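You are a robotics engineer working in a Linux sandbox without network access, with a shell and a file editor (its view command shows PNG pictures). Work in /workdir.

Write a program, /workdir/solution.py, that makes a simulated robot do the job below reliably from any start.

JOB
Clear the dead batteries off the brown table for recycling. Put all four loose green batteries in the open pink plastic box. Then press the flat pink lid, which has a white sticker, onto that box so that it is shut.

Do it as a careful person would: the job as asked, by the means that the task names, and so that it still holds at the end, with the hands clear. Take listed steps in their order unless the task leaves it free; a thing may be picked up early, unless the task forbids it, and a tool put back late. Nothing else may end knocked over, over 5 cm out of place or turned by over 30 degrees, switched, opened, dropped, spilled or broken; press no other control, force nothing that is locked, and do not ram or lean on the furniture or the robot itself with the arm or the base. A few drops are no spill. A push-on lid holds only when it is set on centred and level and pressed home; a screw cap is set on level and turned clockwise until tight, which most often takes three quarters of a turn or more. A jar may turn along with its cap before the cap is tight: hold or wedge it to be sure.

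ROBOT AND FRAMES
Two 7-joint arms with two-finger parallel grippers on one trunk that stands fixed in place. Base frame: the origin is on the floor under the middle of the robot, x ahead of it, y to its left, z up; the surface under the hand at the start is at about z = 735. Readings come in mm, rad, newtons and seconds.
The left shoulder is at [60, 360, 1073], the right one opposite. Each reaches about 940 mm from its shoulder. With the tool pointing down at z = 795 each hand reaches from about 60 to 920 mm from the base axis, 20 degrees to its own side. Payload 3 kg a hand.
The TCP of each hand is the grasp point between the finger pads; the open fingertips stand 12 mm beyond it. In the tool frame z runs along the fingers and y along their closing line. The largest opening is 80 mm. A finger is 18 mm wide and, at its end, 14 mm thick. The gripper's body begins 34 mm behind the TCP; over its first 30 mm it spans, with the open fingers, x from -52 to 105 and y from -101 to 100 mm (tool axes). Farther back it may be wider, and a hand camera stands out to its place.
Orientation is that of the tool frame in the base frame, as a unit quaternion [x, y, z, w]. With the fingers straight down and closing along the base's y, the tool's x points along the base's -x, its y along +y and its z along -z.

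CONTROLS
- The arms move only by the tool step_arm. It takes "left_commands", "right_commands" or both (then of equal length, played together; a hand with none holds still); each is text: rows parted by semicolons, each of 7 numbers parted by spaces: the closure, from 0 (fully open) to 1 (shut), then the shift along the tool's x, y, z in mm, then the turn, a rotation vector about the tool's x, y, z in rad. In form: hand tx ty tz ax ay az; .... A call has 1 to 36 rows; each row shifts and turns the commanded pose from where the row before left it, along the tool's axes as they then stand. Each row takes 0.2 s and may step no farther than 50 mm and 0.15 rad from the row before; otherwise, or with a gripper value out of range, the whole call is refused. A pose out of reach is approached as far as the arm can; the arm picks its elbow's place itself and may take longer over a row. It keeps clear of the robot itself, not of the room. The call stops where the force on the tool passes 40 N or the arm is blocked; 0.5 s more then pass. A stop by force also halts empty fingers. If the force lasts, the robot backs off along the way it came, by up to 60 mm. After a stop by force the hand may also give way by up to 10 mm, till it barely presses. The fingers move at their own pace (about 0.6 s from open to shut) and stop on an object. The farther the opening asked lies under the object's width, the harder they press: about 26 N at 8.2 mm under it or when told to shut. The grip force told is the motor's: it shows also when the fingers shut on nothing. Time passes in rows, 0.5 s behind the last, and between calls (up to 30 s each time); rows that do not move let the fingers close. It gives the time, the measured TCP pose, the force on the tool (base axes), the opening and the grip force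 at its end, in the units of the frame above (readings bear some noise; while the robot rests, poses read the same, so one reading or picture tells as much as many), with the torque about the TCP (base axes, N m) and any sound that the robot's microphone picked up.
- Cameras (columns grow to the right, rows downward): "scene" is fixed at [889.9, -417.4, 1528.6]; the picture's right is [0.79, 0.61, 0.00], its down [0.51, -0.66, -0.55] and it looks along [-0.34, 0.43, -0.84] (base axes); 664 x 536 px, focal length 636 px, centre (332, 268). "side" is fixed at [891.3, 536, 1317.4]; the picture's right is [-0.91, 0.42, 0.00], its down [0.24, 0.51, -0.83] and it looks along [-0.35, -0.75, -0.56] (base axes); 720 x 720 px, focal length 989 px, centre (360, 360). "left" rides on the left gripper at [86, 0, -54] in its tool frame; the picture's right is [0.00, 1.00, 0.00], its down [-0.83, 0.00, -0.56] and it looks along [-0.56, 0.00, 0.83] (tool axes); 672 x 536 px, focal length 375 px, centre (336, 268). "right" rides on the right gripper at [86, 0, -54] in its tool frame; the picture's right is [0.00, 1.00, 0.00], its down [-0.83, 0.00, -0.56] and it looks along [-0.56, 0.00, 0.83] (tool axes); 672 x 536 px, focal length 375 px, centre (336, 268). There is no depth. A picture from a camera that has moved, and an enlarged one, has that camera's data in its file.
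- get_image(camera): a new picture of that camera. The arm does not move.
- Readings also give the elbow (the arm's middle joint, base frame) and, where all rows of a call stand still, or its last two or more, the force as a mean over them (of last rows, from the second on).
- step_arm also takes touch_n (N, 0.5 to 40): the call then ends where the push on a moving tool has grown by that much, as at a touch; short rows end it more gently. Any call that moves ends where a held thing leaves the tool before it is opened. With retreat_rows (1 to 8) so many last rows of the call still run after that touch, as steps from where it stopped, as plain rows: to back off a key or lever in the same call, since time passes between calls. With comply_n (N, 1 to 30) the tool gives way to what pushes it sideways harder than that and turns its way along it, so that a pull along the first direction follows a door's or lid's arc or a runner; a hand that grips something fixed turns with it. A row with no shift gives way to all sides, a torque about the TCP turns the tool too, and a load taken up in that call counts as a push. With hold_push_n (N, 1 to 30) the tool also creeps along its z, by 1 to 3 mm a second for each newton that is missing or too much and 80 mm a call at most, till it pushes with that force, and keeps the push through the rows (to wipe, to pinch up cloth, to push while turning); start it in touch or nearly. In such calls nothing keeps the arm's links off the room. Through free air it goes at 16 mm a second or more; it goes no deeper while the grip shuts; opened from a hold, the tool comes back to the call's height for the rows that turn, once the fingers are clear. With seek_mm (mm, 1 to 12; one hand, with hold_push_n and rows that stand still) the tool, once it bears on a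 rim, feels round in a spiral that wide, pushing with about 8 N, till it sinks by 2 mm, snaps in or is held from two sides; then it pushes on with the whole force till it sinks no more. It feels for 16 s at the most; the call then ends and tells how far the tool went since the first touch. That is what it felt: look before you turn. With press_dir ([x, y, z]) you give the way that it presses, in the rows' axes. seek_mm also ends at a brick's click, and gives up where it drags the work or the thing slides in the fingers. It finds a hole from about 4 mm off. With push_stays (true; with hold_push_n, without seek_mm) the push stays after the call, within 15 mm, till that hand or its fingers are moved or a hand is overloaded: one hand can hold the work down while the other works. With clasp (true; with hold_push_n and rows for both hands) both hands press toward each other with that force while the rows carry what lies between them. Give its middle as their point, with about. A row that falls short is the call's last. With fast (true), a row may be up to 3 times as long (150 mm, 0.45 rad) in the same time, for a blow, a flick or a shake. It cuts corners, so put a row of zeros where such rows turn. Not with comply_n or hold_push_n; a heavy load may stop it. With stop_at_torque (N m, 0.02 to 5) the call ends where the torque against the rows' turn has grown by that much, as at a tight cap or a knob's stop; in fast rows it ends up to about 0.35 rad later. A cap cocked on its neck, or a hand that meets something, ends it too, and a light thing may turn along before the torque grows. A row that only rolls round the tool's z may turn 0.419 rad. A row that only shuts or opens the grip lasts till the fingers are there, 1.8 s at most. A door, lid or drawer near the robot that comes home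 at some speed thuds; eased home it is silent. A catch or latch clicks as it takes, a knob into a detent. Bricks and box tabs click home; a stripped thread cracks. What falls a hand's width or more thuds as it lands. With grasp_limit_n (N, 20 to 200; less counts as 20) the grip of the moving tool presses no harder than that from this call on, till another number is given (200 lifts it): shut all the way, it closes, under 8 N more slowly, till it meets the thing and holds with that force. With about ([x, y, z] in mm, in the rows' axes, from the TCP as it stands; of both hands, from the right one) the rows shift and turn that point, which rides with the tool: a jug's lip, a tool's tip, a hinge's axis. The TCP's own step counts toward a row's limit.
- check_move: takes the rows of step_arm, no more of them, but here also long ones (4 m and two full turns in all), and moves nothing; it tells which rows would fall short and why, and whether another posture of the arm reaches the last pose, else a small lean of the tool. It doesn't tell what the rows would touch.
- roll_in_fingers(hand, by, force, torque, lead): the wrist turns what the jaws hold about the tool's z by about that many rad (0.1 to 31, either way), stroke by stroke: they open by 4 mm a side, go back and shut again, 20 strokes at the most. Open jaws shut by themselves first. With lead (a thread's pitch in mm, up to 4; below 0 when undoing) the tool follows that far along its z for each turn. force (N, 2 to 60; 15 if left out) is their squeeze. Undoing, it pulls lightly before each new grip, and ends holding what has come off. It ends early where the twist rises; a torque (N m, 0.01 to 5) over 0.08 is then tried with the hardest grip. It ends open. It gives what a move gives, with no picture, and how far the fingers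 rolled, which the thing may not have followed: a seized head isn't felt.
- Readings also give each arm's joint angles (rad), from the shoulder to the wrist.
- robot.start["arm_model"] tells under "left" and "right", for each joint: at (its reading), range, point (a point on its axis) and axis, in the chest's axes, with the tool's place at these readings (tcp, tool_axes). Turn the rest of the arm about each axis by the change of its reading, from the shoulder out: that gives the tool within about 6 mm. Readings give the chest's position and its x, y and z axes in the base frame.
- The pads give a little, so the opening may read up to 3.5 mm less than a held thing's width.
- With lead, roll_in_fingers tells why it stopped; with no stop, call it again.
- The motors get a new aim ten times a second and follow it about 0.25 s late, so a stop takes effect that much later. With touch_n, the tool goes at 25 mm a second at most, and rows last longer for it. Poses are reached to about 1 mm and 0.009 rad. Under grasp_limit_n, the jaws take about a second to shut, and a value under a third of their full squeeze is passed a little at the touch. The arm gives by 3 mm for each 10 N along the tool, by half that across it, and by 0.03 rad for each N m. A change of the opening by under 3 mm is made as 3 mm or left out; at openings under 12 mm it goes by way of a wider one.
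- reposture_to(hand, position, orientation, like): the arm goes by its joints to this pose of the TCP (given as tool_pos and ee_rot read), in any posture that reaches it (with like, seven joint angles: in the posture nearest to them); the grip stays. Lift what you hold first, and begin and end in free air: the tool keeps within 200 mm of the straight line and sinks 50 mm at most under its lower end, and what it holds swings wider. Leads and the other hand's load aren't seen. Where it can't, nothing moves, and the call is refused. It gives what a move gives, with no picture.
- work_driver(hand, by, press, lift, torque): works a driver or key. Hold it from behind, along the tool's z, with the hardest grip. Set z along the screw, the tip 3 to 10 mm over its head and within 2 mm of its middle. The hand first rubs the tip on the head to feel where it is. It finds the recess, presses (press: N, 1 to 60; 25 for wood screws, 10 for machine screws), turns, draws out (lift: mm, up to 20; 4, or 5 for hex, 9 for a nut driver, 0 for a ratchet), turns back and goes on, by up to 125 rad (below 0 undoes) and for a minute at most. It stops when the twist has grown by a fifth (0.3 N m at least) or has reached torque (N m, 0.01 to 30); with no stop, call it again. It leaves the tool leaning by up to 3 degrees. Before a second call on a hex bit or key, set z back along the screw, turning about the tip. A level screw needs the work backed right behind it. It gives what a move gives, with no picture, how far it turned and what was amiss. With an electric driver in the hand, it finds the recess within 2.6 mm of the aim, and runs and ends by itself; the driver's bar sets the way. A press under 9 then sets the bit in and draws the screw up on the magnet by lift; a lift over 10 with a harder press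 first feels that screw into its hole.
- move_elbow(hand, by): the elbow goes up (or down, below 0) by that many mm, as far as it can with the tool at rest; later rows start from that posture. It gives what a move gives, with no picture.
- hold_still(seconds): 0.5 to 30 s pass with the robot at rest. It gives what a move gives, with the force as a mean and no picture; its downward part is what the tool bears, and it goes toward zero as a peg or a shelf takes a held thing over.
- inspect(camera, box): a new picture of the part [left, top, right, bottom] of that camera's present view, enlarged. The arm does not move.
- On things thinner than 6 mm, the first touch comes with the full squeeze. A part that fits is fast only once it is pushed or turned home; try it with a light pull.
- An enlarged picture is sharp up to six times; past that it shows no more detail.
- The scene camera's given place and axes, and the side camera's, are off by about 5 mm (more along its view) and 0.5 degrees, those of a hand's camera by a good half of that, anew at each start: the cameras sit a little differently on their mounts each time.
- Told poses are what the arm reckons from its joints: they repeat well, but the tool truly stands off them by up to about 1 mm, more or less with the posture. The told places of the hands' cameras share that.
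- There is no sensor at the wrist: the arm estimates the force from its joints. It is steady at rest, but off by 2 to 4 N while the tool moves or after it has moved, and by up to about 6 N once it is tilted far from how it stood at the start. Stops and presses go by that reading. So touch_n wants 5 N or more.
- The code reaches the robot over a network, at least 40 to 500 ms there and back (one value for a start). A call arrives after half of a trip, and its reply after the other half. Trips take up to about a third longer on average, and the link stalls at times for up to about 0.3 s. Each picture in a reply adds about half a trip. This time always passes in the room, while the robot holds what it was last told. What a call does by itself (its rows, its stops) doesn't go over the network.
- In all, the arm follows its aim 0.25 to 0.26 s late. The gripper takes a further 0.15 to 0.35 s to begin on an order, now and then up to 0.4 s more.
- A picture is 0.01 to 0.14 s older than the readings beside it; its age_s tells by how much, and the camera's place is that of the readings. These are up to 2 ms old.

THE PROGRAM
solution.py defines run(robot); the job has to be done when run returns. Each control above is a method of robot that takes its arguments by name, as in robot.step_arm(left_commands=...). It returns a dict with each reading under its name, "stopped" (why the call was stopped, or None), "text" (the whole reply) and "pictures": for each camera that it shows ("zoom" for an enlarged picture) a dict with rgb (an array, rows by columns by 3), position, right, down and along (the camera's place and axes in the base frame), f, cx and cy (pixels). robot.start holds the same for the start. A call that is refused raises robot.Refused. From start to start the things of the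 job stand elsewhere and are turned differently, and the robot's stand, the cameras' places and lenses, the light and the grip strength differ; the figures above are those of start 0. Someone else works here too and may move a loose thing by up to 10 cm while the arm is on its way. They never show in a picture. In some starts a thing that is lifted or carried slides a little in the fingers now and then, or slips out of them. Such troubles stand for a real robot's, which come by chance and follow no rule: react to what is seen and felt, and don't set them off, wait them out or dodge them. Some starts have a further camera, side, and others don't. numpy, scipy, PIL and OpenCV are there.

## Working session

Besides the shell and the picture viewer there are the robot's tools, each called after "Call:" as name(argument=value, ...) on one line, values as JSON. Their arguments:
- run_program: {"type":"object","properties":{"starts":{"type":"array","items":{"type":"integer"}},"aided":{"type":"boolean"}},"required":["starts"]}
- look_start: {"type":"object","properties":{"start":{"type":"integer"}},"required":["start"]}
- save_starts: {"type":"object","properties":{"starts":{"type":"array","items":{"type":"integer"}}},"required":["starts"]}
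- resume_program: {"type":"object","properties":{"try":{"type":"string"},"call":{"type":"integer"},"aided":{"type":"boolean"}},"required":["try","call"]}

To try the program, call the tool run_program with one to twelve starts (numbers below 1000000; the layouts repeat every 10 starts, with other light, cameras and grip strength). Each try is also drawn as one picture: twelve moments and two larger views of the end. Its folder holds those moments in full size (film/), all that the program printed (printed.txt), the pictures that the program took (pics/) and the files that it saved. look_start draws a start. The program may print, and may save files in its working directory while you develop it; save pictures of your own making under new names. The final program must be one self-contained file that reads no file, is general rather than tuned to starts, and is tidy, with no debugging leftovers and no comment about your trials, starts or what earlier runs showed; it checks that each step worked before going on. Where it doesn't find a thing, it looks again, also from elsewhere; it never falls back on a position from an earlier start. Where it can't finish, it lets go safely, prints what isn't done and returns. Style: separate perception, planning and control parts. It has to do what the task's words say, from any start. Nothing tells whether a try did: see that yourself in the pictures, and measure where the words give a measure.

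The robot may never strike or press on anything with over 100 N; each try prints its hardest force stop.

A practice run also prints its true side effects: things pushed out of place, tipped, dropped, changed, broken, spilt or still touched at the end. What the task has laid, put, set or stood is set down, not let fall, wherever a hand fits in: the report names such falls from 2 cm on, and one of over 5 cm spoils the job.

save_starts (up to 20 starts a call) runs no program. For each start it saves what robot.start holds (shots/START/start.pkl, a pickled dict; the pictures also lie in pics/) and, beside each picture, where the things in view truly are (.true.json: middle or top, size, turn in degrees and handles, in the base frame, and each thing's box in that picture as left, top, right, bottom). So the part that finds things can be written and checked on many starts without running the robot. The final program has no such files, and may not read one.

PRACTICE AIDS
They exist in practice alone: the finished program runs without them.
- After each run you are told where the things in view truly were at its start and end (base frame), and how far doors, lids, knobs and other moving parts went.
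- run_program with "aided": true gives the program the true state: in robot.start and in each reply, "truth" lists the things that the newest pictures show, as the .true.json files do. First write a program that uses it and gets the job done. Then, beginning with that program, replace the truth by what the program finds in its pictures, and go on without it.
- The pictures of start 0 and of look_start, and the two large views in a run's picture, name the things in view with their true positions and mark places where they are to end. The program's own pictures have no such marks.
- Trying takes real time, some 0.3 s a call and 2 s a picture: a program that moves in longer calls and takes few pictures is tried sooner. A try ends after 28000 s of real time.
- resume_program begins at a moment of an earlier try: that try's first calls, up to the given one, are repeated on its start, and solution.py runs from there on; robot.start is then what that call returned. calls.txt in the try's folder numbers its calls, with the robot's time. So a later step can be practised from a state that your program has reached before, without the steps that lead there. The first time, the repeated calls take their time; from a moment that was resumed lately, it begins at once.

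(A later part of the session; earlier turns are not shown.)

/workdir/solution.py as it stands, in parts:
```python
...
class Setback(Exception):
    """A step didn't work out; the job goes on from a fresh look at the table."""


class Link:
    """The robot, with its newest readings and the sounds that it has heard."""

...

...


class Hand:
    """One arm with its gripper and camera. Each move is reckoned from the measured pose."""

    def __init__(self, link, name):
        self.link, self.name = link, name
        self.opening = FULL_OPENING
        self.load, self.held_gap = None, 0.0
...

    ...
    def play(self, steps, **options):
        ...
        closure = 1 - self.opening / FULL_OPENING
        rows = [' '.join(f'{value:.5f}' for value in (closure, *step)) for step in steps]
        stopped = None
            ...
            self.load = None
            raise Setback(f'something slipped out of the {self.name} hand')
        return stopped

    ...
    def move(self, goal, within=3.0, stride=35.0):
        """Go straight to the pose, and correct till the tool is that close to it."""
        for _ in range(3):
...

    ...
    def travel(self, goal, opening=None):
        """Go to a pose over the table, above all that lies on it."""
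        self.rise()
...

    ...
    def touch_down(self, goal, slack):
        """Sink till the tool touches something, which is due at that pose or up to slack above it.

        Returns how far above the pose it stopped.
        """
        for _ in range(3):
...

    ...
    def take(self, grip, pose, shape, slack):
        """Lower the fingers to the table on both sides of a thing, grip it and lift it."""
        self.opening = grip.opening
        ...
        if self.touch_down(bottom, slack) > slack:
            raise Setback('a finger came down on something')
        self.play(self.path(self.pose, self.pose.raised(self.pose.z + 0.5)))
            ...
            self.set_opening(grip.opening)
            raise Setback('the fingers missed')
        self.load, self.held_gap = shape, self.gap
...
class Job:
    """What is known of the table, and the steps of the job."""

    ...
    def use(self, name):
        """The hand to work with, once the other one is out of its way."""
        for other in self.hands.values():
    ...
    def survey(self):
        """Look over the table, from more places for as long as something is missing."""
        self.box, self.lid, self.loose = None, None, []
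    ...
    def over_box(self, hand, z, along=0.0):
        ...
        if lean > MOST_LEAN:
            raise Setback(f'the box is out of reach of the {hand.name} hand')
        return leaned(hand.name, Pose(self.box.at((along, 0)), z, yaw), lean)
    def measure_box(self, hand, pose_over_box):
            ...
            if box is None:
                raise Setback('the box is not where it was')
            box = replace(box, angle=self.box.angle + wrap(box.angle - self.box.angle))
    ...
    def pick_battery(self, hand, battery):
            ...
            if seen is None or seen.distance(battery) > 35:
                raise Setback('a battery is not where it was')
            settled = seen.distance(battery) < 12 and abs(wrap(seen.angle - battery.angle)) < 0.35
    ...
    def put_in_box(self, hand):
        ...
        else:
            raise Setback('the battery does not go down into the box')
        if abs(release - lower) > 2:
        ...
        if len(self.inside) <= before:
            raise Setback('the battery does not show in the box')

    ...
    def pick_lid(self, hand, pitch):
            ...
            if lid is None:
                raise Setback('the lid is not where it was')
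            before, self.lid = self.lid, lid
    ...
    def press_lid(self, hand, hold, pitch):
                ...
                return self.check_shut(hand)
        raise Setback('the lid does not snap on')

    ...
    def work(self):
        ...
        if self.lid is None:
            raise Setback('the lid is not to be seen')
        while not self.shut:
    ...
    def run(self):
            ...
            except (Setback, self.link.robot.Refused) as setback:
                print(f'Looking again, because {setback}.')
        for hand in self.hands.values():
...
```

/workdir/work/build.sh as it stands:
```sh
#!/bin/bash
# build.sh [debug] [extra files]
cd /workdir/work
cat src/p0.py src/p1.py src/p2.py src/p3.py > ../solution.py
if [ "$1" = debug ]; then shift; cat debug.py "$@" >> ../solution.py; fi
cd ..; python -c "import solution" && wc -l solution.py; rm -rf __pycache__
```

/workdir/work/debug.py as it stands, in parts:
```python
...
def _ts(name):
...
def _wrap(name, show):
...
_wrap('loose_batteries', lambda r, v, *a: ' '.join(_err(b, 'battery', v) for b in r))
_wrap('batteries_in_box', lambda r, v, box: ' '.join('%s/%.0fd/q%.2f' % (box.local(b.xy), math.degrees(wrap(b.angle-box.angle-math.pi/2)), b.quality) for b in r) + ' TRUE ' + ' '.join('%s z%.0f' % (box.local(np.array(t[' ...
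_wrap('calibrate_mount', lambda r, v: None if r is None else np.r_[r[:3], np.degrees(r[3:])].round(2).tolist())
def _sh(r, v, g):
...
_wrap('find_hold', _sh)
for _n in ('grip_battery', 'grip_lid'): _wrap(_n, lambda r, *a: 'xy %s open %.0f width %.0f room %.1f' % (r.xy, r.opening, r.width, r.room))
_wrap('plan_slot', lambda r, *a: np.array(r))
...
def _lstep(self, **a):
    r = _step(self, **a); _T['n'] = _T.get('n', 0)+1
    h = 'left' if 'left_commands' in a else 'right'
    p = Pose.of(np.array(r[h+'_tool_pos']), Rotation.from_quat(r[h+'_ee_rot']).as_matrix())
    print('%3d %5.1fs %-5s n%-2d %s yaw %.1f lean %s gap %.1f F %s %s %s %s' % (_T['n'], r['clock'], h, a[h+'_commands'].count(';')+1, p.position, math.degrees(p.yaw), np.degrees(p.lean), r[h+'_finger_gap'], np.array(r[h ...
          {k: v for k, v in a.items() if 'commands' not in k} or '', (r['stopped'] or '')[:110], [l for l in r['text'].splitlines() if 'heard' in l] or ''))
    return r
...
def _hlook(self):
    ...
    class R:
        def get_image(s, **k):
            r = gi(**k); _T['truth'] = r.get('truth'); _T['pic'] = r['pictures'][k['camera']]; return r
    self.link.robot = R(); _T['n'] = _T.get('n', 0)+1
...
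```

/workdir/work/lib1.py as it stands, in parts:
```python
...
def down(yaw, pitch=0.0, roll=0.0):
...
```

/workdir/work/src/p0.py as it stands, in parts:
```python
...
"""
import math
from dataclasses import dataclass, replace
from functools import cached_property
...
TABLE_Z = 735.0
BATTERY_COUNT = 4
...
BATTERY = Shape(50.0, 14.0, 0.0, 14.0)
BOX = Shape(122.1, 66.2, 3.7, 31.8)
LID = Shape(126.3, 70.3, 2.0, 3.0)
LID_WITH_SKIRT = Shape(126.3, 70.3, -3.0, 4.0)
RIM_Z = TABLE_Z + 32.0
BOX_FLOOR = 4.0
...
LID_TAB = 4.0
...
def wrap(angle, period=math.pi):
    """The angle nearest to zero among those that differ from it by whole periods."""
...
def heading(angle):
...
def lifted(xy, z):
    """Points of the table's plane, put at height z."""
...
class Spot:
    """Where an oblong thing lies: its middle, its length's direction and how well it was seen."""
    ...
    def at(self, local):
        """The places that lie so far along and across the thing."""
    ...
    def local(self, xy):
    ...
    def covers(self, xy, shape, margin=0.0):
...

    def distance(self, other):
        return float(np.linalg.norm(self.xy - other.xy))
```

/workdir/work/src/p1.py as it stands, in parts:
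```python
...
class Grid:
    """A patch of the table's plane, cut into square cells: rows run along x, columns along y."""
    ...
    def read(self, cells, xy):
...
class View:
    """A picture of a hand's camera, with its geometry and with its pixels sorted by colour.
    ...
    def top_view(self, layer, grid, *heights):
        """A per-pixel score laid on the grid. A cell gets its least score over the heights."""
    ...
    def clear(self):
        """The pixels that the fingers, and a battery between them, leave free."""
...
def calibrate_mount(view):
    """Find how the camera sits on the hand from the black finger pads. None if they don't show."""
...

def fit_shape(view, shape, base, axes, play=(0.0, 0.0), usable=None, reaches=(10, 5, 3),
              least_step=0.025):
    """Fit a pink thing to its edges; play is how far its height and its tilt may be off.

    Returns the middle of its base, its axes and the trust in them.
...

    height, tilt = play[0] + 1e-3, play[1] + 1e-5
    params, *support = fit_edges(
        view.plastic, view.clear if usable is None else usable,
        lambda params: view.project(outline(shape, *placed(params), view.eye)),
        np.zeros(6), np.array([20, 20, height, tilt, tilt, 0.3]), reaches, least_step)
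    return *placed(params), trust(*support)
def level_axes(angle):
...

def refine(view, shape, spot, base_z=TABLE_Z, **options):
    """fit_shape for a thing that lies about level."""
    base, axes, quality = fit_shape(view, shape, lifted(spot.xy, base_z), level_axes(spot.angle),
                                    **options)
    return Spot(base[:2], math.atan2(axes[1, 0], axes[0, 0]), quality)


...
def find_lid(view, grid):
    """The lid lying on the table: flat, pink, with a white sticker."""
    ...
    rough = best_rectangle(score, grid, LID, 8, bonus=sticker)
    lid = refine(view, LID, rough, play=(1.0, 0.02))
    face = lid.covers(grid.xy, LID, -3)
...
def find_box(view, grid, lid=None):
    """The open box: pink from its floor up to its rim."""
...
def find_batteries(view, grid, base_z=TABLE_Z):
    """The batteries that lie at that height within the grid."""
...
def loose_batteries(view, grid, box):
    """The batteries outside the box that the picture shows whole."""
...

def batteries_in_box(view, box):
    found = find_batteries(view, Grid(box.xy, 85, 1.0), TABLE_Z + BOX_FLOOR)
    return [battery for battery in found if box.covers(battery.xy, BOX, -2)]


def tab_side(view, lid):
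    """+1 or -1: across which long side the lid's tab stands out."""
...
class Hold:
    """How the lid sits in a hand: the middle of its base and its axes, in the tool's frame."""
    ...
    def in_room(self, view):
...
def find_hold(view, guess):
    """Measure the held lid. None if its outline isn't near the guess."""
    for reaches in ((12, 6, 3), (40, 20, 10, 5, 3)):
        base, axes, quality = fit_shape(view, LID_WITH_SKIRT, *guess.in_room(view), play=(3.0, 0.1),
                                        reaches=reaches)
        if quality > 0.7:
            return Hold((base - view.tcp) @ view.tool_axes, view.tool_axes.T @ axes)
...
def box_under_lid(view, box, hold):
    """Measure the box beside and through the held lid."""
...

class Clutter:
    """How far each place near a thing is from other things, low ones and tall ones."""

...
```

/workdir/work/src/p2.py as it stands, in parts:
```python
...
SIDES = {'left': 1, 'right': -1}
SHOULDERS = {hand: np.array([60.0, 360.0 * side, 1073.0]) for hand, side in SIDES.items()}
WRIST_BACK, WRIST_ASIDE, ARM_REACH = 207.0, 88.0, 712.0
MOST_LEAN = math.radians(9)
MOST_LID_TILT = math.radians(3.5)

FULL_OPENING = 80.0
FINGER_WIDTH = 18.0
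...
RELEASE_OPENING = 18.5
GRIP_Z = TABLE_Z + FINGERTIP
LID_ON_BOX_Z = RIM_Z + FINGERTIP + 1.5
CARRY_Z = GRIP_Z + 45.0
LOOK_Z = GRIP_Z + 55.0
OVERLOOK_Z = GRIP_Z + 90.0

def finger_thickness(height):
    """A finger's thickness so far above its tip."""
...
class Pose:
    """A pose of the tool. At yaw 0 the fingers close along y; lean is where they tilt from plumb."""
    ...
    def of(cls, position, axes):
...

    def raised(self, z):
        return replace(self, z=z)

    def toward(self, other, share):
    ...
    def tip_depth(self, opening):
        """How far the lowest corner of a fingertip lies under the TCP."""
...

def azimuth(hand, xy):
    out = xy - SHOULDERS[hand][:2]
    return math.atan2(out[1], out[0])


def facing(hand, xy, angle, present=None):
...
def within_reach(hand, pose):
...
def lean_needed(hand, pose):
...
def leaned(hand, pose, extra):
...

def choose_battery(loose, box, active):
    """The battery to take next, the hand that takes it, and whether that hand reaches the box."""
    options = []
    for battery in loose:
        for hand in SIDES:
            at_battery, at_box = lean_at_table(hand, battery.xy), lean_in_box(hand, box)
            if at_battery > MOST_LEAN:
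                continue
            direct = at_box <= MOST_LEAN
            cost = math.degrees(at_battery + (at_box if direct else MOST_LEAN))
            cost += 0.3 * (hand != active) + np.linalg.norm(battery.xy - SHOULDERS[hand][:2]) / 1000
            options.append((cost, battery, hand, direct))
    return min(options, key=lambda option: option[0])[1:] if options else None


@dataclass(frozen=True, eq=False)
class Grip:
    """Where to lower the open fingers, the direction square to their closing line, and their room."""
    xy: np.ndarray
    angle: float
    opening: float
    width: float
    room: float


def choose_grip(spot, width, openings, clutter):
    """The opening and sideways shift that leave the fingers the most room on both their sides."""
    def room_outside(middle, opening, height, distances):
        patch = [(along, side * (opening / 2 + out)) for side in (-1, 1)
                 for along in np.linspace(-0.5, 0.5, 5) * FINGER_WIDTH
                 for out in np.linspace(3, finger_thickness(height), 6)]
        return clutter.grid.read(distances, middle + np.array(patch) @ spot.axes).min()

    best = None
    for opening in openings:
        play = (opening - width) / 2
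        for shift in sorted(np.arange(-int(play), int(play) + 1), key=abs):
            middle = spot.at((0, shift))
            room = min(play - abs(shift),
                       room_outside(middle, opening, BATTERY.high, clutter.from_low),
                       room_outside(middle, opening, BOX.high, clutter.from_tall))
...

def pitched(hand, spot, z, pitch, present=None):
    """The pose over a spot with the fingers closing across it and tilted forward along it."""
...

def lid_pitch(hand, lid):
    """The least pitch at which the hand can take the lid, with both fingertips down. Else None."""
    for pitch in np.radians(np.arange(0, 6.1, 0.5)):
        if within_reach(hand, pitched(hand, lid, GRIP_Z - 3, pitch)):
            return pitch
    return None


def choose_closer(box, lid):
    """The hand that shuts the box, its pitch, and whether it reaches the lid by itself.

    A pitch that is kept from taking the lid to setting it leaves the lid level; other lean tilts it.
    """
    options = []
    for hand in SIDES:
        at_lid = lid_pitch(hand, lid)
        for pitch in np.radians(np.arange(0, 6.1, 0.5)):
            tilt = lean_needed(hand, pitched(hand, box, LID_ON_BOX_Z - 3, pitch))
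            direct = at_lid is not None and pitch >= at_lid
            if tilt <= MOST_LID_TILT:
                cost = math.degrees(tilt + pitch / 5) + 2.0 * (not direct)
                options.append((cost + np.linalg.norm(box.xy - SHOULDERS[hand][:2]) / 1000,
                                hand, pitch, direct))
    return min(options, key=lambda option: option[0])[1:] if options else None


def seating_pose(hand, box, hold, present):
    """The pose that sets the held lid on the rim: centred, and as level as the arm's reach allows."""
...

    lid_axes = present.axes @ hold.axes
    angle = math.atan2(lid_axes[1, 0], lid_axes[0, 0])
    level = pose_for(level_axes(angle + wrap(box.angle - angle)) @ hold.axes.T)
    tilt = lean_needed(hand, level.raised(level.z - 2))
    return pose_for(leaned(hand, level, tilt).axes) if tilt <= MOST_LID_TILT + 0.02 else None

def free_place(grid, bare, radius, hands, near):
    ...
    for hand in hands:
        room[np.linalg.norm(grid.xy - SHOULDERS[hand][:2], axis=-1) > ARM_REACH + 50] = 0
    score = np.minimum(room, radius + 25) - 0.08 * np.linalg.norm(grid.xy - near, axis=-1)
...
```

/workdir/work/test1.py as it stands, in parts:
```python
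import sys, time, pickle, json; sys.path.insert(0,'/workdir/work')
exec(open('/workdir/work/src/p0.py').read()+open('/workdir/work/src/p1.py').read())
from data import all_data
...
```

```bash
cd /workdir; cp -r work/src work/src_v1; python - <<'E'
p='work/src/p1.py'; s=open(p).read()
def rep(a,b,n=1):
    global s
    assert s.count(a)>=1,a
    s=s.replace(a,b)
rep('''def fit_shape(view, shape, base, axes, play=(0.0, 0.0), usable=None, reaches=(10, 5, 3),
              least_step=0.025):
    """Fit a pink thing to its edges; play is how far its height and its tilt may be off.
''','''def fit_shape(view, shape, base, axes, tilt, usable=None, reaches=(10, 5, 3), least_step=0.025):
    """Fit a pink thing to its edges; tilt is how far off the given axes it may well lean.
''')
rep('''    height, tilt = play[0] + 1e-3, play[1] + 1e-5
''','')
rep("np.array([20, 20, height, tilt, tilt, 0.3])","np.array([20, 20, 3, tilt, tilt, 0.3])")
rep('''def refine(view, shape, spot, base_z=TABLE_Z, **options):
    """fit_shape for a thing that lies about level."""
    base, axes, quality = fit_shape(view, shape, lifted(spot.xy, base_z), level_axes(spot.angle),
                                    **options)
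    return Spot(base[:2], math.atan2(axes[1, 0], axes[0, 0]), quality)
''','''def refine(view, shape, spot, base_z=TABLE_Z, tilt=1e-5, **options):
    """fit_shape for a thing that should lie level at that height. No trust if it doesn't."""
    base, axes, quality = fit_shape(view, shape, lifted(spot.xy, base_z), level_axes(spot.angle),
                                    tilt, **options)
    lies_so = abs(base[2] - base_z) < 9 and axes[2, 2] > math.cos(0.12)
    return Spot(base[:2], math.atan2(axes[1, 0], axes[0, 0]), quality * lies_so)
''')
rep("refine(view, LID, rough, play=(1.0, 0.02))","refine(view, LID, rough, tilt=0.02)")
rep('''def batteries_in_box(view, box):
    found = find_batteries(view, Grid(box.xy, 85, 1.0), TABLE_Z + BOX_FLOOR)
    return [battery for battery in found if box.covers(battery.xy, BOX, -2)]
''','''def batteries_in_box(view, box):
    """The batteries on the box's floor, in the box's own frame."""
    found = find_batteries(view, Grid(box.xy, 85, 1.0), TABLE_Z + BOX_FLOOR)
    return [Spot(box.local(battery.xy), battery.angle - box.angle, battery.quality)
            for battery in found if box.covers(battery.xy, BOX, -2)]
''')
rep('''        base, axes, quality = fit_shape(view, LID_WITH_SKIRT, *guess.in_room(view), play=(3.0, 0.1),
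                                        reaches=reaches)
''','''        base, axes, quality = fit_shape(view, LID_WITH_SKIRT, *guess.in_room(view), 0.1,
                                        reaches=reaches)
''')
rep('''class Clutter:
''','''def lid_on_box(view, box):
    """Whether the lid shows level on the box's rim."""
    lid = refine(view, LID_WITH_SKIRT, box, RIM_Z, tilt=0.005, reaches=(20, 10, 5, 3))
    return lid.quality > 0.6 and lid.distance(box) < 8


def find_overhang(view, box):
    """A point well within the part of a fallen lid that stands out over the box, if one does."""
    grid = Grid(box.xy, 150, 1.5)
    plastic = view.top_view(view.pink | view.white, grid, TABLE_Z + 20) > 0.5
    depth = grid.room(plastic & ~box.covers(grid.xy, BOX, 10))
    cell = np.unravel_index(depth.argmax(), depth.shape)
    return grid.xy[cell] if depth[cell] > 9 else None


class Clutter:
''')
open(p,'w').write(s)

p='work/src/p2.py'; s=open(p).read()
rep('''MOST_LEAN = math.radians(9)
MOST_LID_TILT = math.radians(3.5)
''','''PLUMB_REACH = 778.0
EASY_LEAN, MOST_LEAN_IN_BOX, MOST_LEAN = np.radians([8, 11, 17])
EASY_LID_TILT, MOST_LID_TILT = np.radians([3.5, 5])
LID_PITCHES = np.radians(np.arange(0, 6.1, 0.5))
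''')
rep("OVERLOOK_Z = GRIP_Z + 90.0","OVERLOOK_Z = GRIP_Z + 95.0")
rep('''def azimuth(hand, xy):
    out = xy - SHOULDERS[hand][:2]
    return math.atan2(out[1], out[0])
''','''def straight_steps(start, goal, stride):
    """The steps of a straight move, each along the tool's axes as they then stand."""
    turn = abs(goal.yaw - start.yaw) + np.linalg.norm(np.subtract(goal.lean, start.lean))
    count = math.ceil(max(goal.distance(start) / stride, turn / 0.13, 1))
    poses = [start.toward(goal, k / count) for k in range(count + 1)]
    return [np.r_[(b.position - a.position) @ a.axes,
                  Rotation.from_matrix(a.axes.T @ b.axes).as_rotvec()]
            for a, b in zip(poses, poses[1:])]


def azimuth(hand, xy):
    out = xy - SHOULDERS[hand][:2]
    return math.atan2(out[1], out[0])


def stretch(hand, xy):
    """How far out from the hand's shoulder a place lies."""
    return np.linalg.norm(xy - SHOULDERS[hand][:2], axis=-1)


def nearer_hand(xy):
    return min(SIDES, key=lambda hand: stretch(hand, xy))
''')
rep('''    def raised(self, z):
''','''    def distance(self, other):
        return float(np.linalg.norm(self.position - other.position))

    def raised(self, z):
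''')
a=s.index('def choose_battery'); b=s.index('def pitched')
s=s[:a]+'''def choose_battery(loose, box, active):
    """The battery to take next, the hand that takes it, and whether it goes straight to the box."""
    options = []
    for battery in loose:
        for hand in SIDES:
            at_battery, at_box = lean_at_table(hand, battery.xy), lean_in_box(hand, box)
            direct = max(at_battery, at_box) <= EASY_LEAN
            cost = math.degrees(at_battery + (at_box if direct else 2 * EASY_LEAN))
            cost += 0.3 * (hand != active) + stretch(hand, battery.xy) / 1000
            if at_battery <= MOST_LEAN:
                options.append((cost, battery, hand, direct))
    return min(options, key=lambda option: option[0])[1:] if options else None


@dataclass(frozen=True, eq=False)
class Grip:
    """Where to lower the open fingers (they close across the spot), and how much room they have."""
    spot: Spot
    opening: float
    width: float
    slide: float
    room: float


def roomiest_grip(spot, width, openings, slides, clutter):
    """The grip across a thing, slid along it or not, that leaves the fingers the most room."""
    def room_outside(middle, opening, height, distances):
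        patch = [(along, side * (opening / 2 + out)) for side in (-1, 1)
                 for along in np.linspace(-0.5, 0.5, 5) * FINGER_WIDTH
                 for out in np.linspace(3, finger_thickness(height), 6)]
        return clutter.grid.read(distances, middle.at(patch)).min()

    grips = []
    for slide, opening in itertools.product(slides, openings):
        play = (opening - width) / 2
        for shift in sorted(range(-int(play), int(play) + 1), key=abs):
            middle = Spot(spot.at((slide, shift)), spot.angle)
            room = min(play - abs(shift),
                       room_outside(middle, opening, BATTERY.high, clutter.from_low),
                       room_outside(middle, opening, BOX.high, clutter.from_tall))
            grips.append(Grip(middle, opening, width, slide, room))
    return max(grips, key=lambda grip: grip.room)


def grip_battery(battery, clutter):
    """A grip across the battery's middle; where that is hemmed in, off its middle or on its ends."""
    grips = []
    for spot, width, openings, slides in (
            (battery, BATTERY.width, (32, 28, 24, 21), (0,)),
            (battery, BATTERY.width, (32, 26, 21), (-7, 7, -14, 14)),
            (battery.turned(), BATTERY.length, (66, 58), (0, -3, 3, -6, 6))):
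        grips.append(roomiest_grip(spot, width, openings, slides, clutter))
        if grips[-1].room >= 2:
            break
    return max(grips, key=lambda grip: grip.room)


def grip_lid(lid, tab, clutter):
    """A grip across the lid's middle, with one finger on the tab."""
    middle = Spot(lid.at((0, tab * LID_TAB / 2)), lid.angle)
    return roomiest_grip(middle, LID.width + LID_TAB, (FULL_OPENING,), (0,), clutter)


def plan_slot(inside):
    """Where along the box to lower a battery, and where to slide it to before letting go.

    The batteries lie crosswise. The fingers need more room than a battery, so each one is lowered
    at a free place and sweeps the others on toward the box's end.
    """
    if not inside:
        return -SLOT_LIMIT, -SLOT_LIMIT
    places = np.array([battery.xy[0] for battery in inside])
    skews = np.array([abs(wrap(battery.angle - math.pi / 2)) for battery in inside])
    widths = BATTERY.width * np.cos(skews) + BATTERY.length * np.sin(skews)
    finger = finger_thickness(BATTERY.width / 2)
    slots = np.linspace(-SLOT_LIMIT, SLOT_LIMIT, 53)
    room = (np.abs(slots[:, None] - places) - widths / 2).min(axis=1)
    lower = slots[np.abs(room - (BATTERY.width / 2 + finger + 5)).argmin()]
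    if len(inside) >= BATTERY_COUNT - 1:
        return lower, lower
    side = 1 if places.mean() < lower else -1
    packed = np.where(skews < 0.5, BATTERY.width, widths)[side * places < side * lower].sum()
    release = packed - INNER_HALF + RELEASE_OPENING / 2 + finger + 0.5
    return lower, side * np.clip(release, -SLOT_LIMIT, side * lower)


'''+s[b:]
a=s.index('def lid_pitch'); b=s.index('def seating_pose')
s=s[:a]+'''def lid_pitch(hand, lid):
    """The least pitch at which the hand can take the lid, with both fingertips down. Else None."""
    return next((pitch for pitch in LID_PITCHES
                 if within_reach(hand, pitched(hand, lid, GRIP_Z - 3, pitch))), None)


def choose_closer(box, lid):
    """The hand that shuts the box, its pitch, and whether it reaches the lid by itself.

    A pitch that is kept from taking the lid to setting it leaves the lid level; other lean tilts it.
    """
    options = []
    for hand in SIDES:
        at_lid = lid_pitch(hand, lid)
        for pitch in LID_PITCHES:
            tilt = lean_needed(hand, pitched(hand, box, LID_ON_BOX_Z - 3, pitch))
            direct = at_lid is not None and pitch >= at_lid
            cost = math.degrees(tilt + pitch / 5) + 2.0 * (not direct) + stretch(hand, box.xy) / 1000
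            if tilt <= EASY_LID_TILT:
                options.append((cost, hand, pitch, direct))
    return min(options, key=lambda option: option[0])[1:] if options else None


'''+s[b:]
rep("if tilt <= MOST_LID_TILT + 0.02 else None","if tilt <= MOST_LID_TILT else None")
rep("room[np.linalg.norm(grid.xy - SHOULDERS[hand][:2], axis=-1) > ARM_REACH + 50] = 0","room[stretch(hand, grid.xy) > PLUMB_REACH - 10] = 0")
s+='''

def plan_drag(spot, shape, margin, grid, free):
    """A short, straight slide over free cells that ends within plumb reach with a margin all round."""
    half = np.array([shape.length, shape.width]) / 2
    body, surround = (spot.at(Grid((0, 0), half + extra, 4.0).xy) for extra in (0, margin))
    blocked = (~free).astype(np.float32)
    options = []
    for length, direction in itertools.product(range(20, 150, 8), np.radians(range(0, 360, 10))):
        shift = length * heading(direction)
        if min(stretch(hand, spot.xy + shift) for hand in SIDES) <= PLUMB_REACH:
            in_the_way = grid.read(blocked, body + shift / 2).mean()
            in_the_way += grid.read(blocked, surround + shift).mean()
            options.append((length + 500 * in_the_way, shift))
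    return min(options, key=lambda option: option[0])[1] if options else None


def leading_point(spot, shape, shift):
    """Where fingers bear on the lid, or in the box, so that it trails them."""
    limit = np.array([shape.length, shape.width]) / 2 - [35, 22]
    return spot.at(np.clip(spot.axes @ shift / np.linalg.norm(shift) * limit[0], -limit, limit))
'''
open(p,'w').write(s)

p='work/src/p0.py'; s=open(p).read()
rep("import math\n","import itertools\nimport math\n")
rep('''    def distance(self, other):
''','''    def turned(self):
        """The same place, with length and width swapped."""
        return replace(self, angle=self.angle + math.pi / 2)

    def distance(self, other):
''')
rep('''        return float(np.linalg.norm(self.xy - other.xy))
''','''        return float(np.linalg.norm(self.xy - other.xy))

    def close_to(self, other, distance, angle):
        return self.distance(other) < distance and abs(wrap(self.angle - other.angle)) < angle
''')
open(p,'w').write(s)
E
cat > work/src/p3.py <<'E'


# ======================================================================================
# Control
# ======================================================================================

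TOUCH_N, DRAG_N = 6.0, 7.0
PRESSES_N = (18.0, 30.0)
MOST_ROWS = 36
MOST_STEPS = 40
WORK_AREA = (np.array([700.0, 0.0]), np.array([300.0, 460.0]))
LOOKOUTS = [(520, 170, 1050), (700, 110, 980), (420, 90, 1000), (580, 380, 1000)]
PARKING = (400, 400, 1000)


class Setback(Exception):
    """A step didn't work out; the job goes on from a fresh look at the table."""


class Link:
    """The robot, with its newest readings and the sounds that it has heard."""

    def __init__(self, robot):
        self.robot, self.readings, self.sounds = robot, robot.start, []

    def step(self, **arguments):
        try:
            self.readings = self.robot.step_arm(**arguments)
        except self.robot.Refused as refusal:
            raise Setback(f'a move was refused ({refusal})') from None
        self.sounds += [line for line in self.readings['text'].splitlines() if 'heard' in line]
        return self.readings


class Hand:
    """One arm with its gripper and camera.

    aim is the commanded pose, from which moves are reckoned. The robot doesn't tell it, so it is
    kept here and drawn toward the readings.
    """

    def __init__(self, link, name):
        self.link, self.name = link, name
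        self.aim, self.opening = self.pose, FULL_OPENING
        self.load, self.held_gap = None, 0.0
        self.mount = None

    @property
    def pose(self):
        readings = self.link.readings
        return Pose.of(np.array(readings[self.name + '_tool_pos']),
                       Rotation.from_quat(readings[self.name + '_ee_rot']).as_matrix())

    @property
    def gap(self):
        return self.link.readings[self.name + '_finger_gap']

    def look(self):
        picture = self.link.robot.get_image(camera=self.name)['pictures'][self.name]
        view = View(picture, self.pose.position, self.gap,
                    np.zeros(6) if self.mount is None else self.mount, self.load is BATTERY)
        if self.mount is None and not self.load:
            self.mount = calibrate_mount(view)
            view.mount = view.mount if self.mount is None else self.mount
        return view

    # ---- through free air ------------------------------------------------------------

    def follow(self, *legs, **options):
        """Run straight legs, each a goal and a stride. Returns why they were stopped, or None."""
        closure, rows, aim = 1 - self.opening / FULL_OPENING, [], self.aim
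        for goal, stride in legs:
            rows += [' '.join(f'{value:.5f}' for value in (closure, *step))
                     for step in straight_steps(aim, goal, stride)]
            aim = goal
        stopped = None
        while rows and not stopped:
            commands = {self.name + '_commands': ';'.join(rows[:MOST_ROWS])}
            stopped = self.link.step(**commands, **options)['stopped']
            rows = rows[MOST_ROWS:]
        self.aim = self.pose if stopped else aim
        if self.load and self.gap < self.held_gap - 5:
            self.load = None
            raise Setback(f'something slipped out of the {self.name} hand')
        return stopped

    def move(self, goal, within=2.5, stride=35.0):
        """Go straight to the pose, and correct till the tool is that close to it."""
        for _ in range(3):
            stopped = self.follow((goal, stride), (goal, stride))
            miss = self.pose.distance(goal)
            self.aim = self.aim.toward(self.pose, 1.0 if miss > 2.5 else 0.3)
            if stopped or miss <= within:
                break
        if stopped or miss > max(within, 4.0):
            raise Setback(f'the {self.name} hand did not get to its aim ({stopped or "out of reach"})')

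    def rise(self, z=CARRY_Z):
        if self.pose.z < z - 3:
            self.move(self.aim.raised(z), within=6.0, stride=20.0)

    def travel(self, goal, opening=None):
        """Go to a pose over the table, above all that lies on it."""
        self.rise()
        if opening is not None and not self.load:
            self.opening = opening
        self.move(goal, within=6.0)

    def own_side(self, x, y, z):
        return Pose(np.array([x, y * SIDES[self.name]], float), z)

    def park(self):
        if self.pose.distance(self.own_side(*PARKING)) > 20:
            self.travel(self.own_side(*PARKING))

    def set_opening(self, opening):
        self.opening = opening
        if self.follow((self.aim, 1.0)):
            self.follow((self.aim, 1.0))

    # ---- in touch --------------------------------------------------------------------

    def sink(self, force, *legs):
        """Follow legs that lead straight down, till the push has grown by that force."""
        if self.follow(*legs, touch_n=force):
            self.aim = legs[-1][0].raised(self.pose.z)

    def touch_down(self, goal, slack):
        """Sink till the tool touches something, which is due at that pose or up to slack above it.

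        Returns how far above the pose it stopped.
        """
        slow, deepest = goal.raised(goal.z + slack + 3), goal.raised(goal.z - 7)
        for _ in range(3):
            before = self.pose.z
            self.sink(TOUCH_N, *[(slow, 5.0)] * int(before > slow.z), (deepest, 1.5))
            if self.pose.z <= goal.z + slack or self.pose.z > before - 1.5:
                break
        return self.pose.z - goal.z

    def touch_table(self, pose, slack, z=TABLE_Z):
        """touch_down with the fingertips on the table, or on a floor at that height."""
        return self.touch_down(pose.raised(z + pose.tip_depth(self.gap)), slack)

    def ease_off(self, height):
        self.follow((self.aim.raised(self.aim.z + height), 2.0))

    def press(self):
        """Press down on what the tool touches, harder if need be. Returns whether it snapped."""
        for force in PRESSES_N:
            self.sink(force, (self.aim.raised(self.aim.z - 0.7 * force), 1.2))
            self.follow((self.aim, 1.0))
            if any('snap' in sound or 'click' in sound for sound in self.link.sounds):
                return True
        return False

    def take(self, grip, pose, shape, slack):
        """Lower the fingers to the table on both sides of a thing, grip it and lift it."""
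        self.opening = grip.opening
        self.move(pose.raised(GRIP_Z + 40))
        if self.touch_table(pose, slack) > slack:
            raise Setback('a finger came down on something')
        self.ease_off(0.8)
        self.set_opening(0.0)
        if not grip.width - 6.5 < self.gap < grip.width + 3:
            self.set_opening(grip.opening)
            raise Setback('the fingers missed')
        self.load, self.held_gap = shape, self.gap
        self.rise()

    def let_go(self, opening):
        self.load = None
        self.set_opening(opening)
        self.rise(LOOK_Z)

    def drag(self, shift):
        """Slide what the fingertips touch, bearing on it lightly."""
        self.follow((replace(self.aim, xy=self.aim.xy + shift), 5.0), hold_push_n=DRAG_N)
        self.aim = self.aim.raised(self.pose.z)
        self.rise()

    # ---- poses that this arm reaches -------------------------------------------------

    def reaching(self, pose, lean, limit):
        if lean > limit:
            raise Setback(f'a place is out of reach of the {self.name} hand')
        return leaned(self.name, pose, lean)

    def over(self, spot, z):
        """The pose over a spot, with the fingers closing across it, from which they reach down."""
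        pose = Pose(spot.xy, z, facing(self.name, spot.xy, spot.angle, self.aim.yaw))
        return self.reaching(pose, lean_at_table(self.name, spot.xy), MOST_LEAN)

    def over_slot(self, box, along, z):
        """The pose over the box that holds a battery crosswise; it leans alike all along the box."""
        yaw = facing(self.name, box.xy, box.turned().angle, self.aim.yaw)
        return self.reaching(Pose(box.at((along, 0)), z, yaw), lean_in_box(self.name, box),
                             MOST_LEAN_IN_BOX)


class Job:
    """What is known of the table, and the steps of the job."""

    def __init__(self, robot):
        self.link = Link(robot)
        self.hands = {name: Hand(self.link, name) for name in SIDES}
        self.active = None
        self.table = Grid(*WORK_AREA, 2.5)
        self.bare = np.zeros(self.table.xy.shape[:2], bool)
        self.box = self.lid = None
        self.loose, self.inside = [], []
        self.wanted = BATTERY_COUNT
        self.up_to_date = self.lid_handled = self.shut = False

    def use(self, name):
        """The hand to work with, once the other one is out of its way."""
        for other in self.hands.values():
            if other.name != name:
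                other.park()
        self.active = name
        return self.hands[name]

    # ---- looking ---------------------------------------------------------------------

    def take_stock(self):
        """With empty hands, find out afresh how things stand."""
        for hand in self.hands.values():
            if hand.load:
                self.set_down(hand, [hand.name], hand.pose.xy)
        box, inside = self.box, self.inside
        try:
            self.survey()
        finally:
            if self.lid is None or self.box is None:
                missing = 'lid' if self.lid is None else 'box'
                self.box, self.inside = box, inside
            else:
                missing = None
        if missing == 'lid' and self.lid_handled:
            return self.uncover_box()
        if missing:
            raise Setback(f'the {missing} is not to be seen')
        self.wanted = BATTERY_COUNT if self.loose else len(self.inside)
        self.up_to_date = True

    def survey(self):
        """Look over the table, from more places for as long as something is missing."""
        self.box, self.lid, self.loose, self.inside = None, None, [], []
        self.bare[:] = False
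        counted = False
        for lookout in LOOKOUTS:
            for hand in sorted(self.hands.values(), key=lambda hand: hand.name != self.active):
                if lookout is not LOOKOUTS[0]:
                    self.use(hand.name)
                hand.travel(hand.own_side(*lookout), FULL_OPENING)
                self.take_in(hand.look())
            if self.box and self.lid:
                if len(self.loose) != BATTERY_COUNT and not counted:
                    self.count_inside(self.use(nearer_hand(self.box.xy)))
                    counted = True
                if len(self.loose) + len(self.inside) >= BATTERY_COUNT:
                    return

    def take_in(self, view):
        """Add what a picture from high above shows to what is known."""
        def better(old, new):
            return new if new and (not old or new.quality > old.quality + 0.05) else old

        self.lid = better(self.lid, find_lid(view, self.table))
        self.box = self.box or find_box(view, self.table, self.lid)
        self.bare |= view.top_view(view.wood, self.table, TABLE_Z) > 0.5
        earlier, self.loose = self.loose, []
        for battery in loose_batteries(view, Grid(*WORK_AREA, 1.5), self.box):
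            twin = min(earlier, key=battery.distance, default=None)
            if twin and twin.distance(battery) < 20:
                earlier.remove(twin)
                battery = better(twin, battery)
            self.loose.append(battery)
        self.loose += [old for old in earlier if not (self.box and self.box.covers(old.xy, BOX))]

    def measure_box(self, hand, viewpoint):
        """Measure the box from the pose that viewpoint gives for it, following it if it has moved."""
        for _ in range(3):
            hand.travel(viewpoint(self.box))
            view = hand.look()
            box = find_box(view, Grid(self.box.xy, 190, 2.0), self.lid)
            if box is None:
                raise Setback('the box is not where it was')
            before = self.box
            self.box = replace(box, angle=before.angle + wrap(box.angle - before.angle))
            if box.close_to(before, 12, 0.15):
                break
        return view

    def count_inside(self, hand):
        view = self.measure_box(hand, lambda box: viewpoint(hand.name, box.turned(), OVERLOOK_Z,
                                                            hand.aim.yaw))
        self.inside = batteries_in_box(view, self.box)

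    # ---- moving things about the table -----------------------------------------------

    def set_down(self, hand, hands, near):
        """Lay the load on a bare place that those hands reach. Returns where the fingers were."""
        radius = 80.0 if hand.load is LID else 45.0
        pitch = hand.aim.lean @ heading(hand.aim.yaw) if hand.load is LID else 0.0
        for _ in range(3):
            xy = free_place(self.table, self.bare, radius, hands, near)
            spot = Spot(hand.aim.xy if xy is None else xy, 0.0)
            pose = pitched(hand.name, spot, CARRY_Z, pitch)
            hand.travel(pose)
            self.bare &= np.linalg.norm(self.table.xy - spot.xy, axis=-1) > radius - 15
            if hand.touch_table(pose, slack=8.0) <= 8.0:
                break
        hand.ease_off(1.0)
        hand.let_go(min(hand.gap + 10, FULL_OPENING))
        return spot

    def drag(self, spot, shape, start=None):
        """Slide the box or the lid to where the hands reach it well and have room round it."""
        free = self.bare | spot.covers(self.table.xy, shape, 10)
        if shape is LID:
            free &= ~self.box.covers(self.table.xy, BOX, 3)
        shift = plan_drag(spot, shape, 30.0 if shape is LID else 5.0, self.table, free)
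        if shift is None:
            raise Setback('something lies far out of reach')
        start = leading_point(spot, shape, shift) if start is None else start
        hand = self.use(nearer_hand(start))
        self.up_to_date = False
        hand.travel(hand.over(Spot(start, spot.turned().angle), CARRY_Z), opening=0.0)
        hand.touch_table(hand.aim, slack=8.0)
        hand.drag(shift)

    # ---- batteries -------------------------------------------------------------------

    def work_on_batteries(self):
        """Bring one battery into the box, or nearer to that."""
        if lean_in_box(nearer_hand(self.box.xy), self.box) > EASY_LEAN:
            return self.drag(self.box, BOX)
        choice = choose_battery(self.loose, self.box, self.active)
        if choice is None:
            self.loose = []
            return
        battery, name, direct = choice
        self.loose.remove(battery)
        hand = self.use(name)
        grip = self.pick_battery(hand, battery)
        if grip is None:
            return
        across = grip.width == BATTERY.width
        if direct and across and not grip.slide:
            return self.put_in_box(hand)
        spot = self.set_down(hand, SIDES, (grip.spot.xy + self.box.xy) / 2)
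        self.loose.append(spot if across else spot.turned())

    def pick_battery(self, hand, battery):
        """Look closely and take the battery. Returns the grip, or None if it is no longer there."""
        for _ in range(3):
            hand.travel(hand.over(battery, LOOK_Z), opening=32.0)
            view = hand.look()
            seen = loose_batteries(view, Grid(battery.xy, 90, 1.0), self.box)
            before, battery = battery, min(seen, key=battery.distance, default=None)
            if battery is None or battery.distance(before) > 35:
                return None
            if battery.close_to(before, 12, 0.35):
                break
        grip = grip_battery(battery, Clutter(view, battery, BATTERY))
        hand.take(grip, hand.over(grip.spot, LOOK_Z), BATTERY, slack=6.0)
        return grip

    def put_in_box(self, hand):
        """Set the battery on the box's floor or, where that is taken, on the others."""
        lower, release = plan_slot(self.inside)
        for _ in range(2):
            self.measure_box(hand, lambda box: hand.over_slot(box, lower, CARRY_Z))
            slot = hand.over_slot(self.box, lower, CARRY_Z)
            hand.move(slot)
            height = hand.touch_table(slot, slack=8.0, z=TABLE_Z + BOX_FLOOR)
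            if height < BATTERY.high + 5:
                break
        else:
            raise Setback('the battery does not go down into the box')
        hand.ease_off(2.0)
        if height <= 8.0 and abs(release - lower) > 2:
            hand.follow((hand.over_slot(self.box, release, hand.aim.z), 4.0), touch_n=2 * TOUCH_N)
        hand.let_go(RELEASE_OPENING)
        before = len(self.inside)
        self.count_inside(hand)
        if len(self.inside) <= before:
            raise Setback('the battery does not show in the box')

    # ---- lid -------------------------------------------------------------------------

    def work_on_lid(self):
        """Shut the box, or bring the lid or the box to where that can be done."""
        choice = choose_closer(self.box, self.lid)
        if choice is None:
            return self.drag(self.box, BOX)
        name, pitch, direct = choice
        if not direct:
            return self.pass_lid()
        hand = self.use(name)
        self.measure_box(hand, lambda box: viewpoint(name, box, CARRY_Z, hand.aim.yaw, pitch))
        grip = self.measure_lid(hand, pitch)
        choice = choose_closer(self.box, self.lid)
        if grip.room < 1:
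            self.drag(self.lid, LID)
        elif choice and choice[0] == name and choice[2]:
            self.seat_lid(hand, self.pick_lid(hand, grip, choice[1]))

    def pass_lid(self):
        """Lay the lid where both hands reach it."""
        hand = self.use(nearer_hand(self.lid.xy))
        grip = self.measure_lid(hand, lid_pitch(hand.name, self.lid) or 0.0)
        pitch = lid_pitch(hand.name, self.lid)
        if pitch is None or grip.room < 1:
            return self.drag(self.lid, LID)
        self.pick_lid(hand, grip, pitch)
        self.lid = self.set_down(hand, SIDES, (self.lid.xy + self.box.xy) / 2)

    def measure_lid(self, hand, pitch):
        """Measure the lid from close above, following it if it has moved. Returns a grip for it."""
        for _ in range(3):
            hand.travel(viewpoint(hand.name, self.lid, LOOK_Z, hand.aim.yaw, pitch), FULL_OPENING)
            view = hand.look()
            lid = find_lid(view, Grid(self.lid.xy, 190, 2.0))
            if lid is None:
                raise Setback('the lid is not where it was')
            before, self.lid = self.lid, lid
            if lid.close_to(before, 12, 0.15):
                break
        return grip_lid(lid, tab_side(view, lid), Clutter(view, lid, LID))

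    def pick_lid(self, hand, grip, pitch):
        """Take the lid and see how it sits in the hand."""
        pose = pitched(hand.name, grip.spot, GRIP_Z + 1, pitch, hand.aim.yaw)
        self.lid_handled = True
        hand.take(grip, pose, LID, slack=2.5)
        guess = Hold((lifted(self.lid.xy, TABLE_Z) - pose.position) @ pose.axes,
                     pose.axes.T @ level_axes(pose.yaw))
        return find_hold(hand.look(), guess) or guess

    def seat(self, hand, hold, offset=0.0):
        box = replace(self.box, xy=self.box.at((offset, 0)))
        pose = seating_pose(hand.name, box, hold, hand.aim.yaw)
        if pose is None:
            raise Setback(f'the box is out of reach of the {hand.name} hand')
        return pose

    def seat_lid(self, hand, hold):
        """Set the lid on the rim and press it home, trying a little to each side if it won't go."""
        for offset in (0.0, 1.5, -1.5):
            hand.travel(self.seat(hand, hold).raised(CARRY_Z + 3))
            view = hand.look()
            hold = find_hold(view, hold) or hold
            box = box_under_lid(view, self.box, hold)
            if box.quality < 0.3 or not box.close_to(self.box, 4, 0.05):
                raise Setback('the box is not where it was')
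            if offset:
                self.box = box
            seat = self.seat(hand, hold, offset)
            hand.move(seat.raised(seat.z + 7), within=1.2)
            self.link.sounds.clear()
            if abs(hand.touch_down(seat, slack=4.0)) <= 4.0 and hand.press():
                hand.let_go(FULL_OPENING)
                return self.check_shut(hand)
        raise Setback('the lid does not snap on')

    def check_shut(self, hand):
        hand.travel(viewpoint(hand.name, self.box, OVERLOOK_Z, hand.aim.yaw))
        view = hand.look()
        if batteries_in_box(view, self.box) and not lid_on_box(view, self.box):
            raise Setback('the lid has not stayed on the box')
        self.shut = True

    def uncover_box(self):
        """Deal with a lid that has fallen on or against the box: press it home, or slide it off."""
        hand = self.use(nearer_hand(self.box.xy))
        hand.travel(viewpoint(hand.name, self.box.turned(), OVERLOOK_Z + 70, hand.aim.yaw))
        overhang = find_overhang(hand.look(), self.box)
        if overhang is not None:
            return self.drag(Spot(overhang, self.box.angle), LID, overhang)
        hand.travel(hand.over(self.box, CARRY_Z + 5), opening=0.0)
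        self.link.sounds.clear()
        if abs(hand.touch_table(hand.aim, slack=5.0, z=RIM_Z + LID.high)) > 5.0:
            raise Setback('the lid is not to be seen')
        if hand.press():
            return self.check_shut(hand)
        self.drag(self.box, LID)

    # ---- the whole job ---------------------------------------------------------------

    def next_step(self):
        if not self.up_to_date:
            self.take_stock()
        elif self.loose:
            self.work_on_batteries()
        elif len(self.inside) < self.wanted:
            raise Setback('a battery is not where it was')
        else:
            self.work_on_lid()

    def clear_hands(self):
        """Lay down what is still held, and leave the table."""
        for hand in sorted(self.hands.values(), key=lambda hand: hand.name != self.active):
            with contextlib.suppress(Setback):
                if hand.load:
                    self.set_down(hand, [hand.name], hand.pose.xy)
            with contextlib.suppress(Setback):
                hand.park()

    def report(self):
        undone = []
        if len(self.inside) < BATTERY_COUNT:
            undone.append(f'only {len(self.inside)} of {BATTERY_COUNT} batteries were seen in the box')
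        if not self.shut:
            undone.append('the box is not shut')
        print('Not done: ' + ', and '.join(undone) + '.' if undone else 'Done.')

    def run(self):
        for _ in range(MOST_STEPS):
            try:
                self.next_step()
            except Setback as setback:
                print(f'Looking again, because {setback}.')
                self.up_to_date = False
            if self.shut:
                break
        self.clear_hands()
        self.report()


def run(robot):
    Job(robot).run()
E
python - <<'E'
p='/workdir/work/src/p2.py'; s=open(p).read()
def rep(a,b):
    global s
    assert s.count(a)==1,a
    s=s.replace(a,b)
rep('''def lid_pitch(hand, lid):''','''def viewpoint(hand, spot, z, present, pitch=0.0):
    """A pose over a spot to look at it from: leaning, and standing back if it has to, to reach."""
    pose = pitched(hand, spot, z, pitch, present)
    while lean_needed(hand, pose) > EASY_LEAN:
        pose = replace(pose, xy=pose.xy - 10 * heading(azimuth(hand, pose.xy)))
    return leaned(hand, pose, lean_needed(hand, pose))


def lid_pitch(hand, lid):''')
rep('''def seating_pose(hand, box, hold, present):''','''def seating_pose(hand, box, hold, present):''')
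rep('''    lid_axes = present.axes @ hold.axes
    angle = math.atan2(lid_axes[1, 0], lid_axes[0, 0])
    level = pose_for(level_axes(angle + wrap(box.angle - angle)) @ hold.axes.T)
''','''    level = pose_for(level_axes(facing(hand, box.xy, box.angle, present)) @ hold.axes.T)
''')
open(p,'w').write(s)
p='/workdir/work/src/p0.py'; s=open(p).read()
rep("import itertools\n","import contextlib\nimport itertools\n")
open(p,'w').write(s)
p='/workdir/work/debug.py'; s=open(p).read()
a=s.index("_wrap('batteries_in_box'"); b=s.index("_wrap('calibrate_mount'")
s=s[:a]+'''_wrap('batteries_in_box', lambda r, v, box: ' '.join('%s/%.0fd/q%.2f' % (b.xy, math.degrees(wrap(b.angle-math.pi/2)), b.quality) for b in r) + ' TRUE ' + ' '.join('%s z%.0f' % (box.local(np.array(t['centre'][:2])), t['centre'][2]) for t in _ts('battery') if box.covers(np.array(t['centre'][:2]), BOX)))
for _n in ('lid_on_box', 'find_overhang', 'plan_drag'): _wrap(_n, lambda r, *a: r)
'''+s[b:]
rep("(r.xy, r.opening, r.width, r.room)","(r.spot.xy, r.opening, r.width, r.room) + ' slide %d' % r.slide")
rep("(r['stopped'] or '')[:110]","(r['stopped'] or '').replace('the force on the tool changed by as much as was asked', 'TOUCH').split('; the commanded')[0][:110]")
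s+='''
_follow = Hand.follow
def _hfollow(self, *legs, **o):
    r = _follow(self, *legs, **o)
    if not r and not o: print('       miss', (self.pose.position-self.aim.position))
    return r
Hand.follow = _hfollow
MOST_STEPS = 18
'''
open(p,'w').write(s)
E
cd /workdir; work/build.sh debug; python -m pyflakes solution.py 2>/dev/null | head
```

```text
1404 solution.py
```

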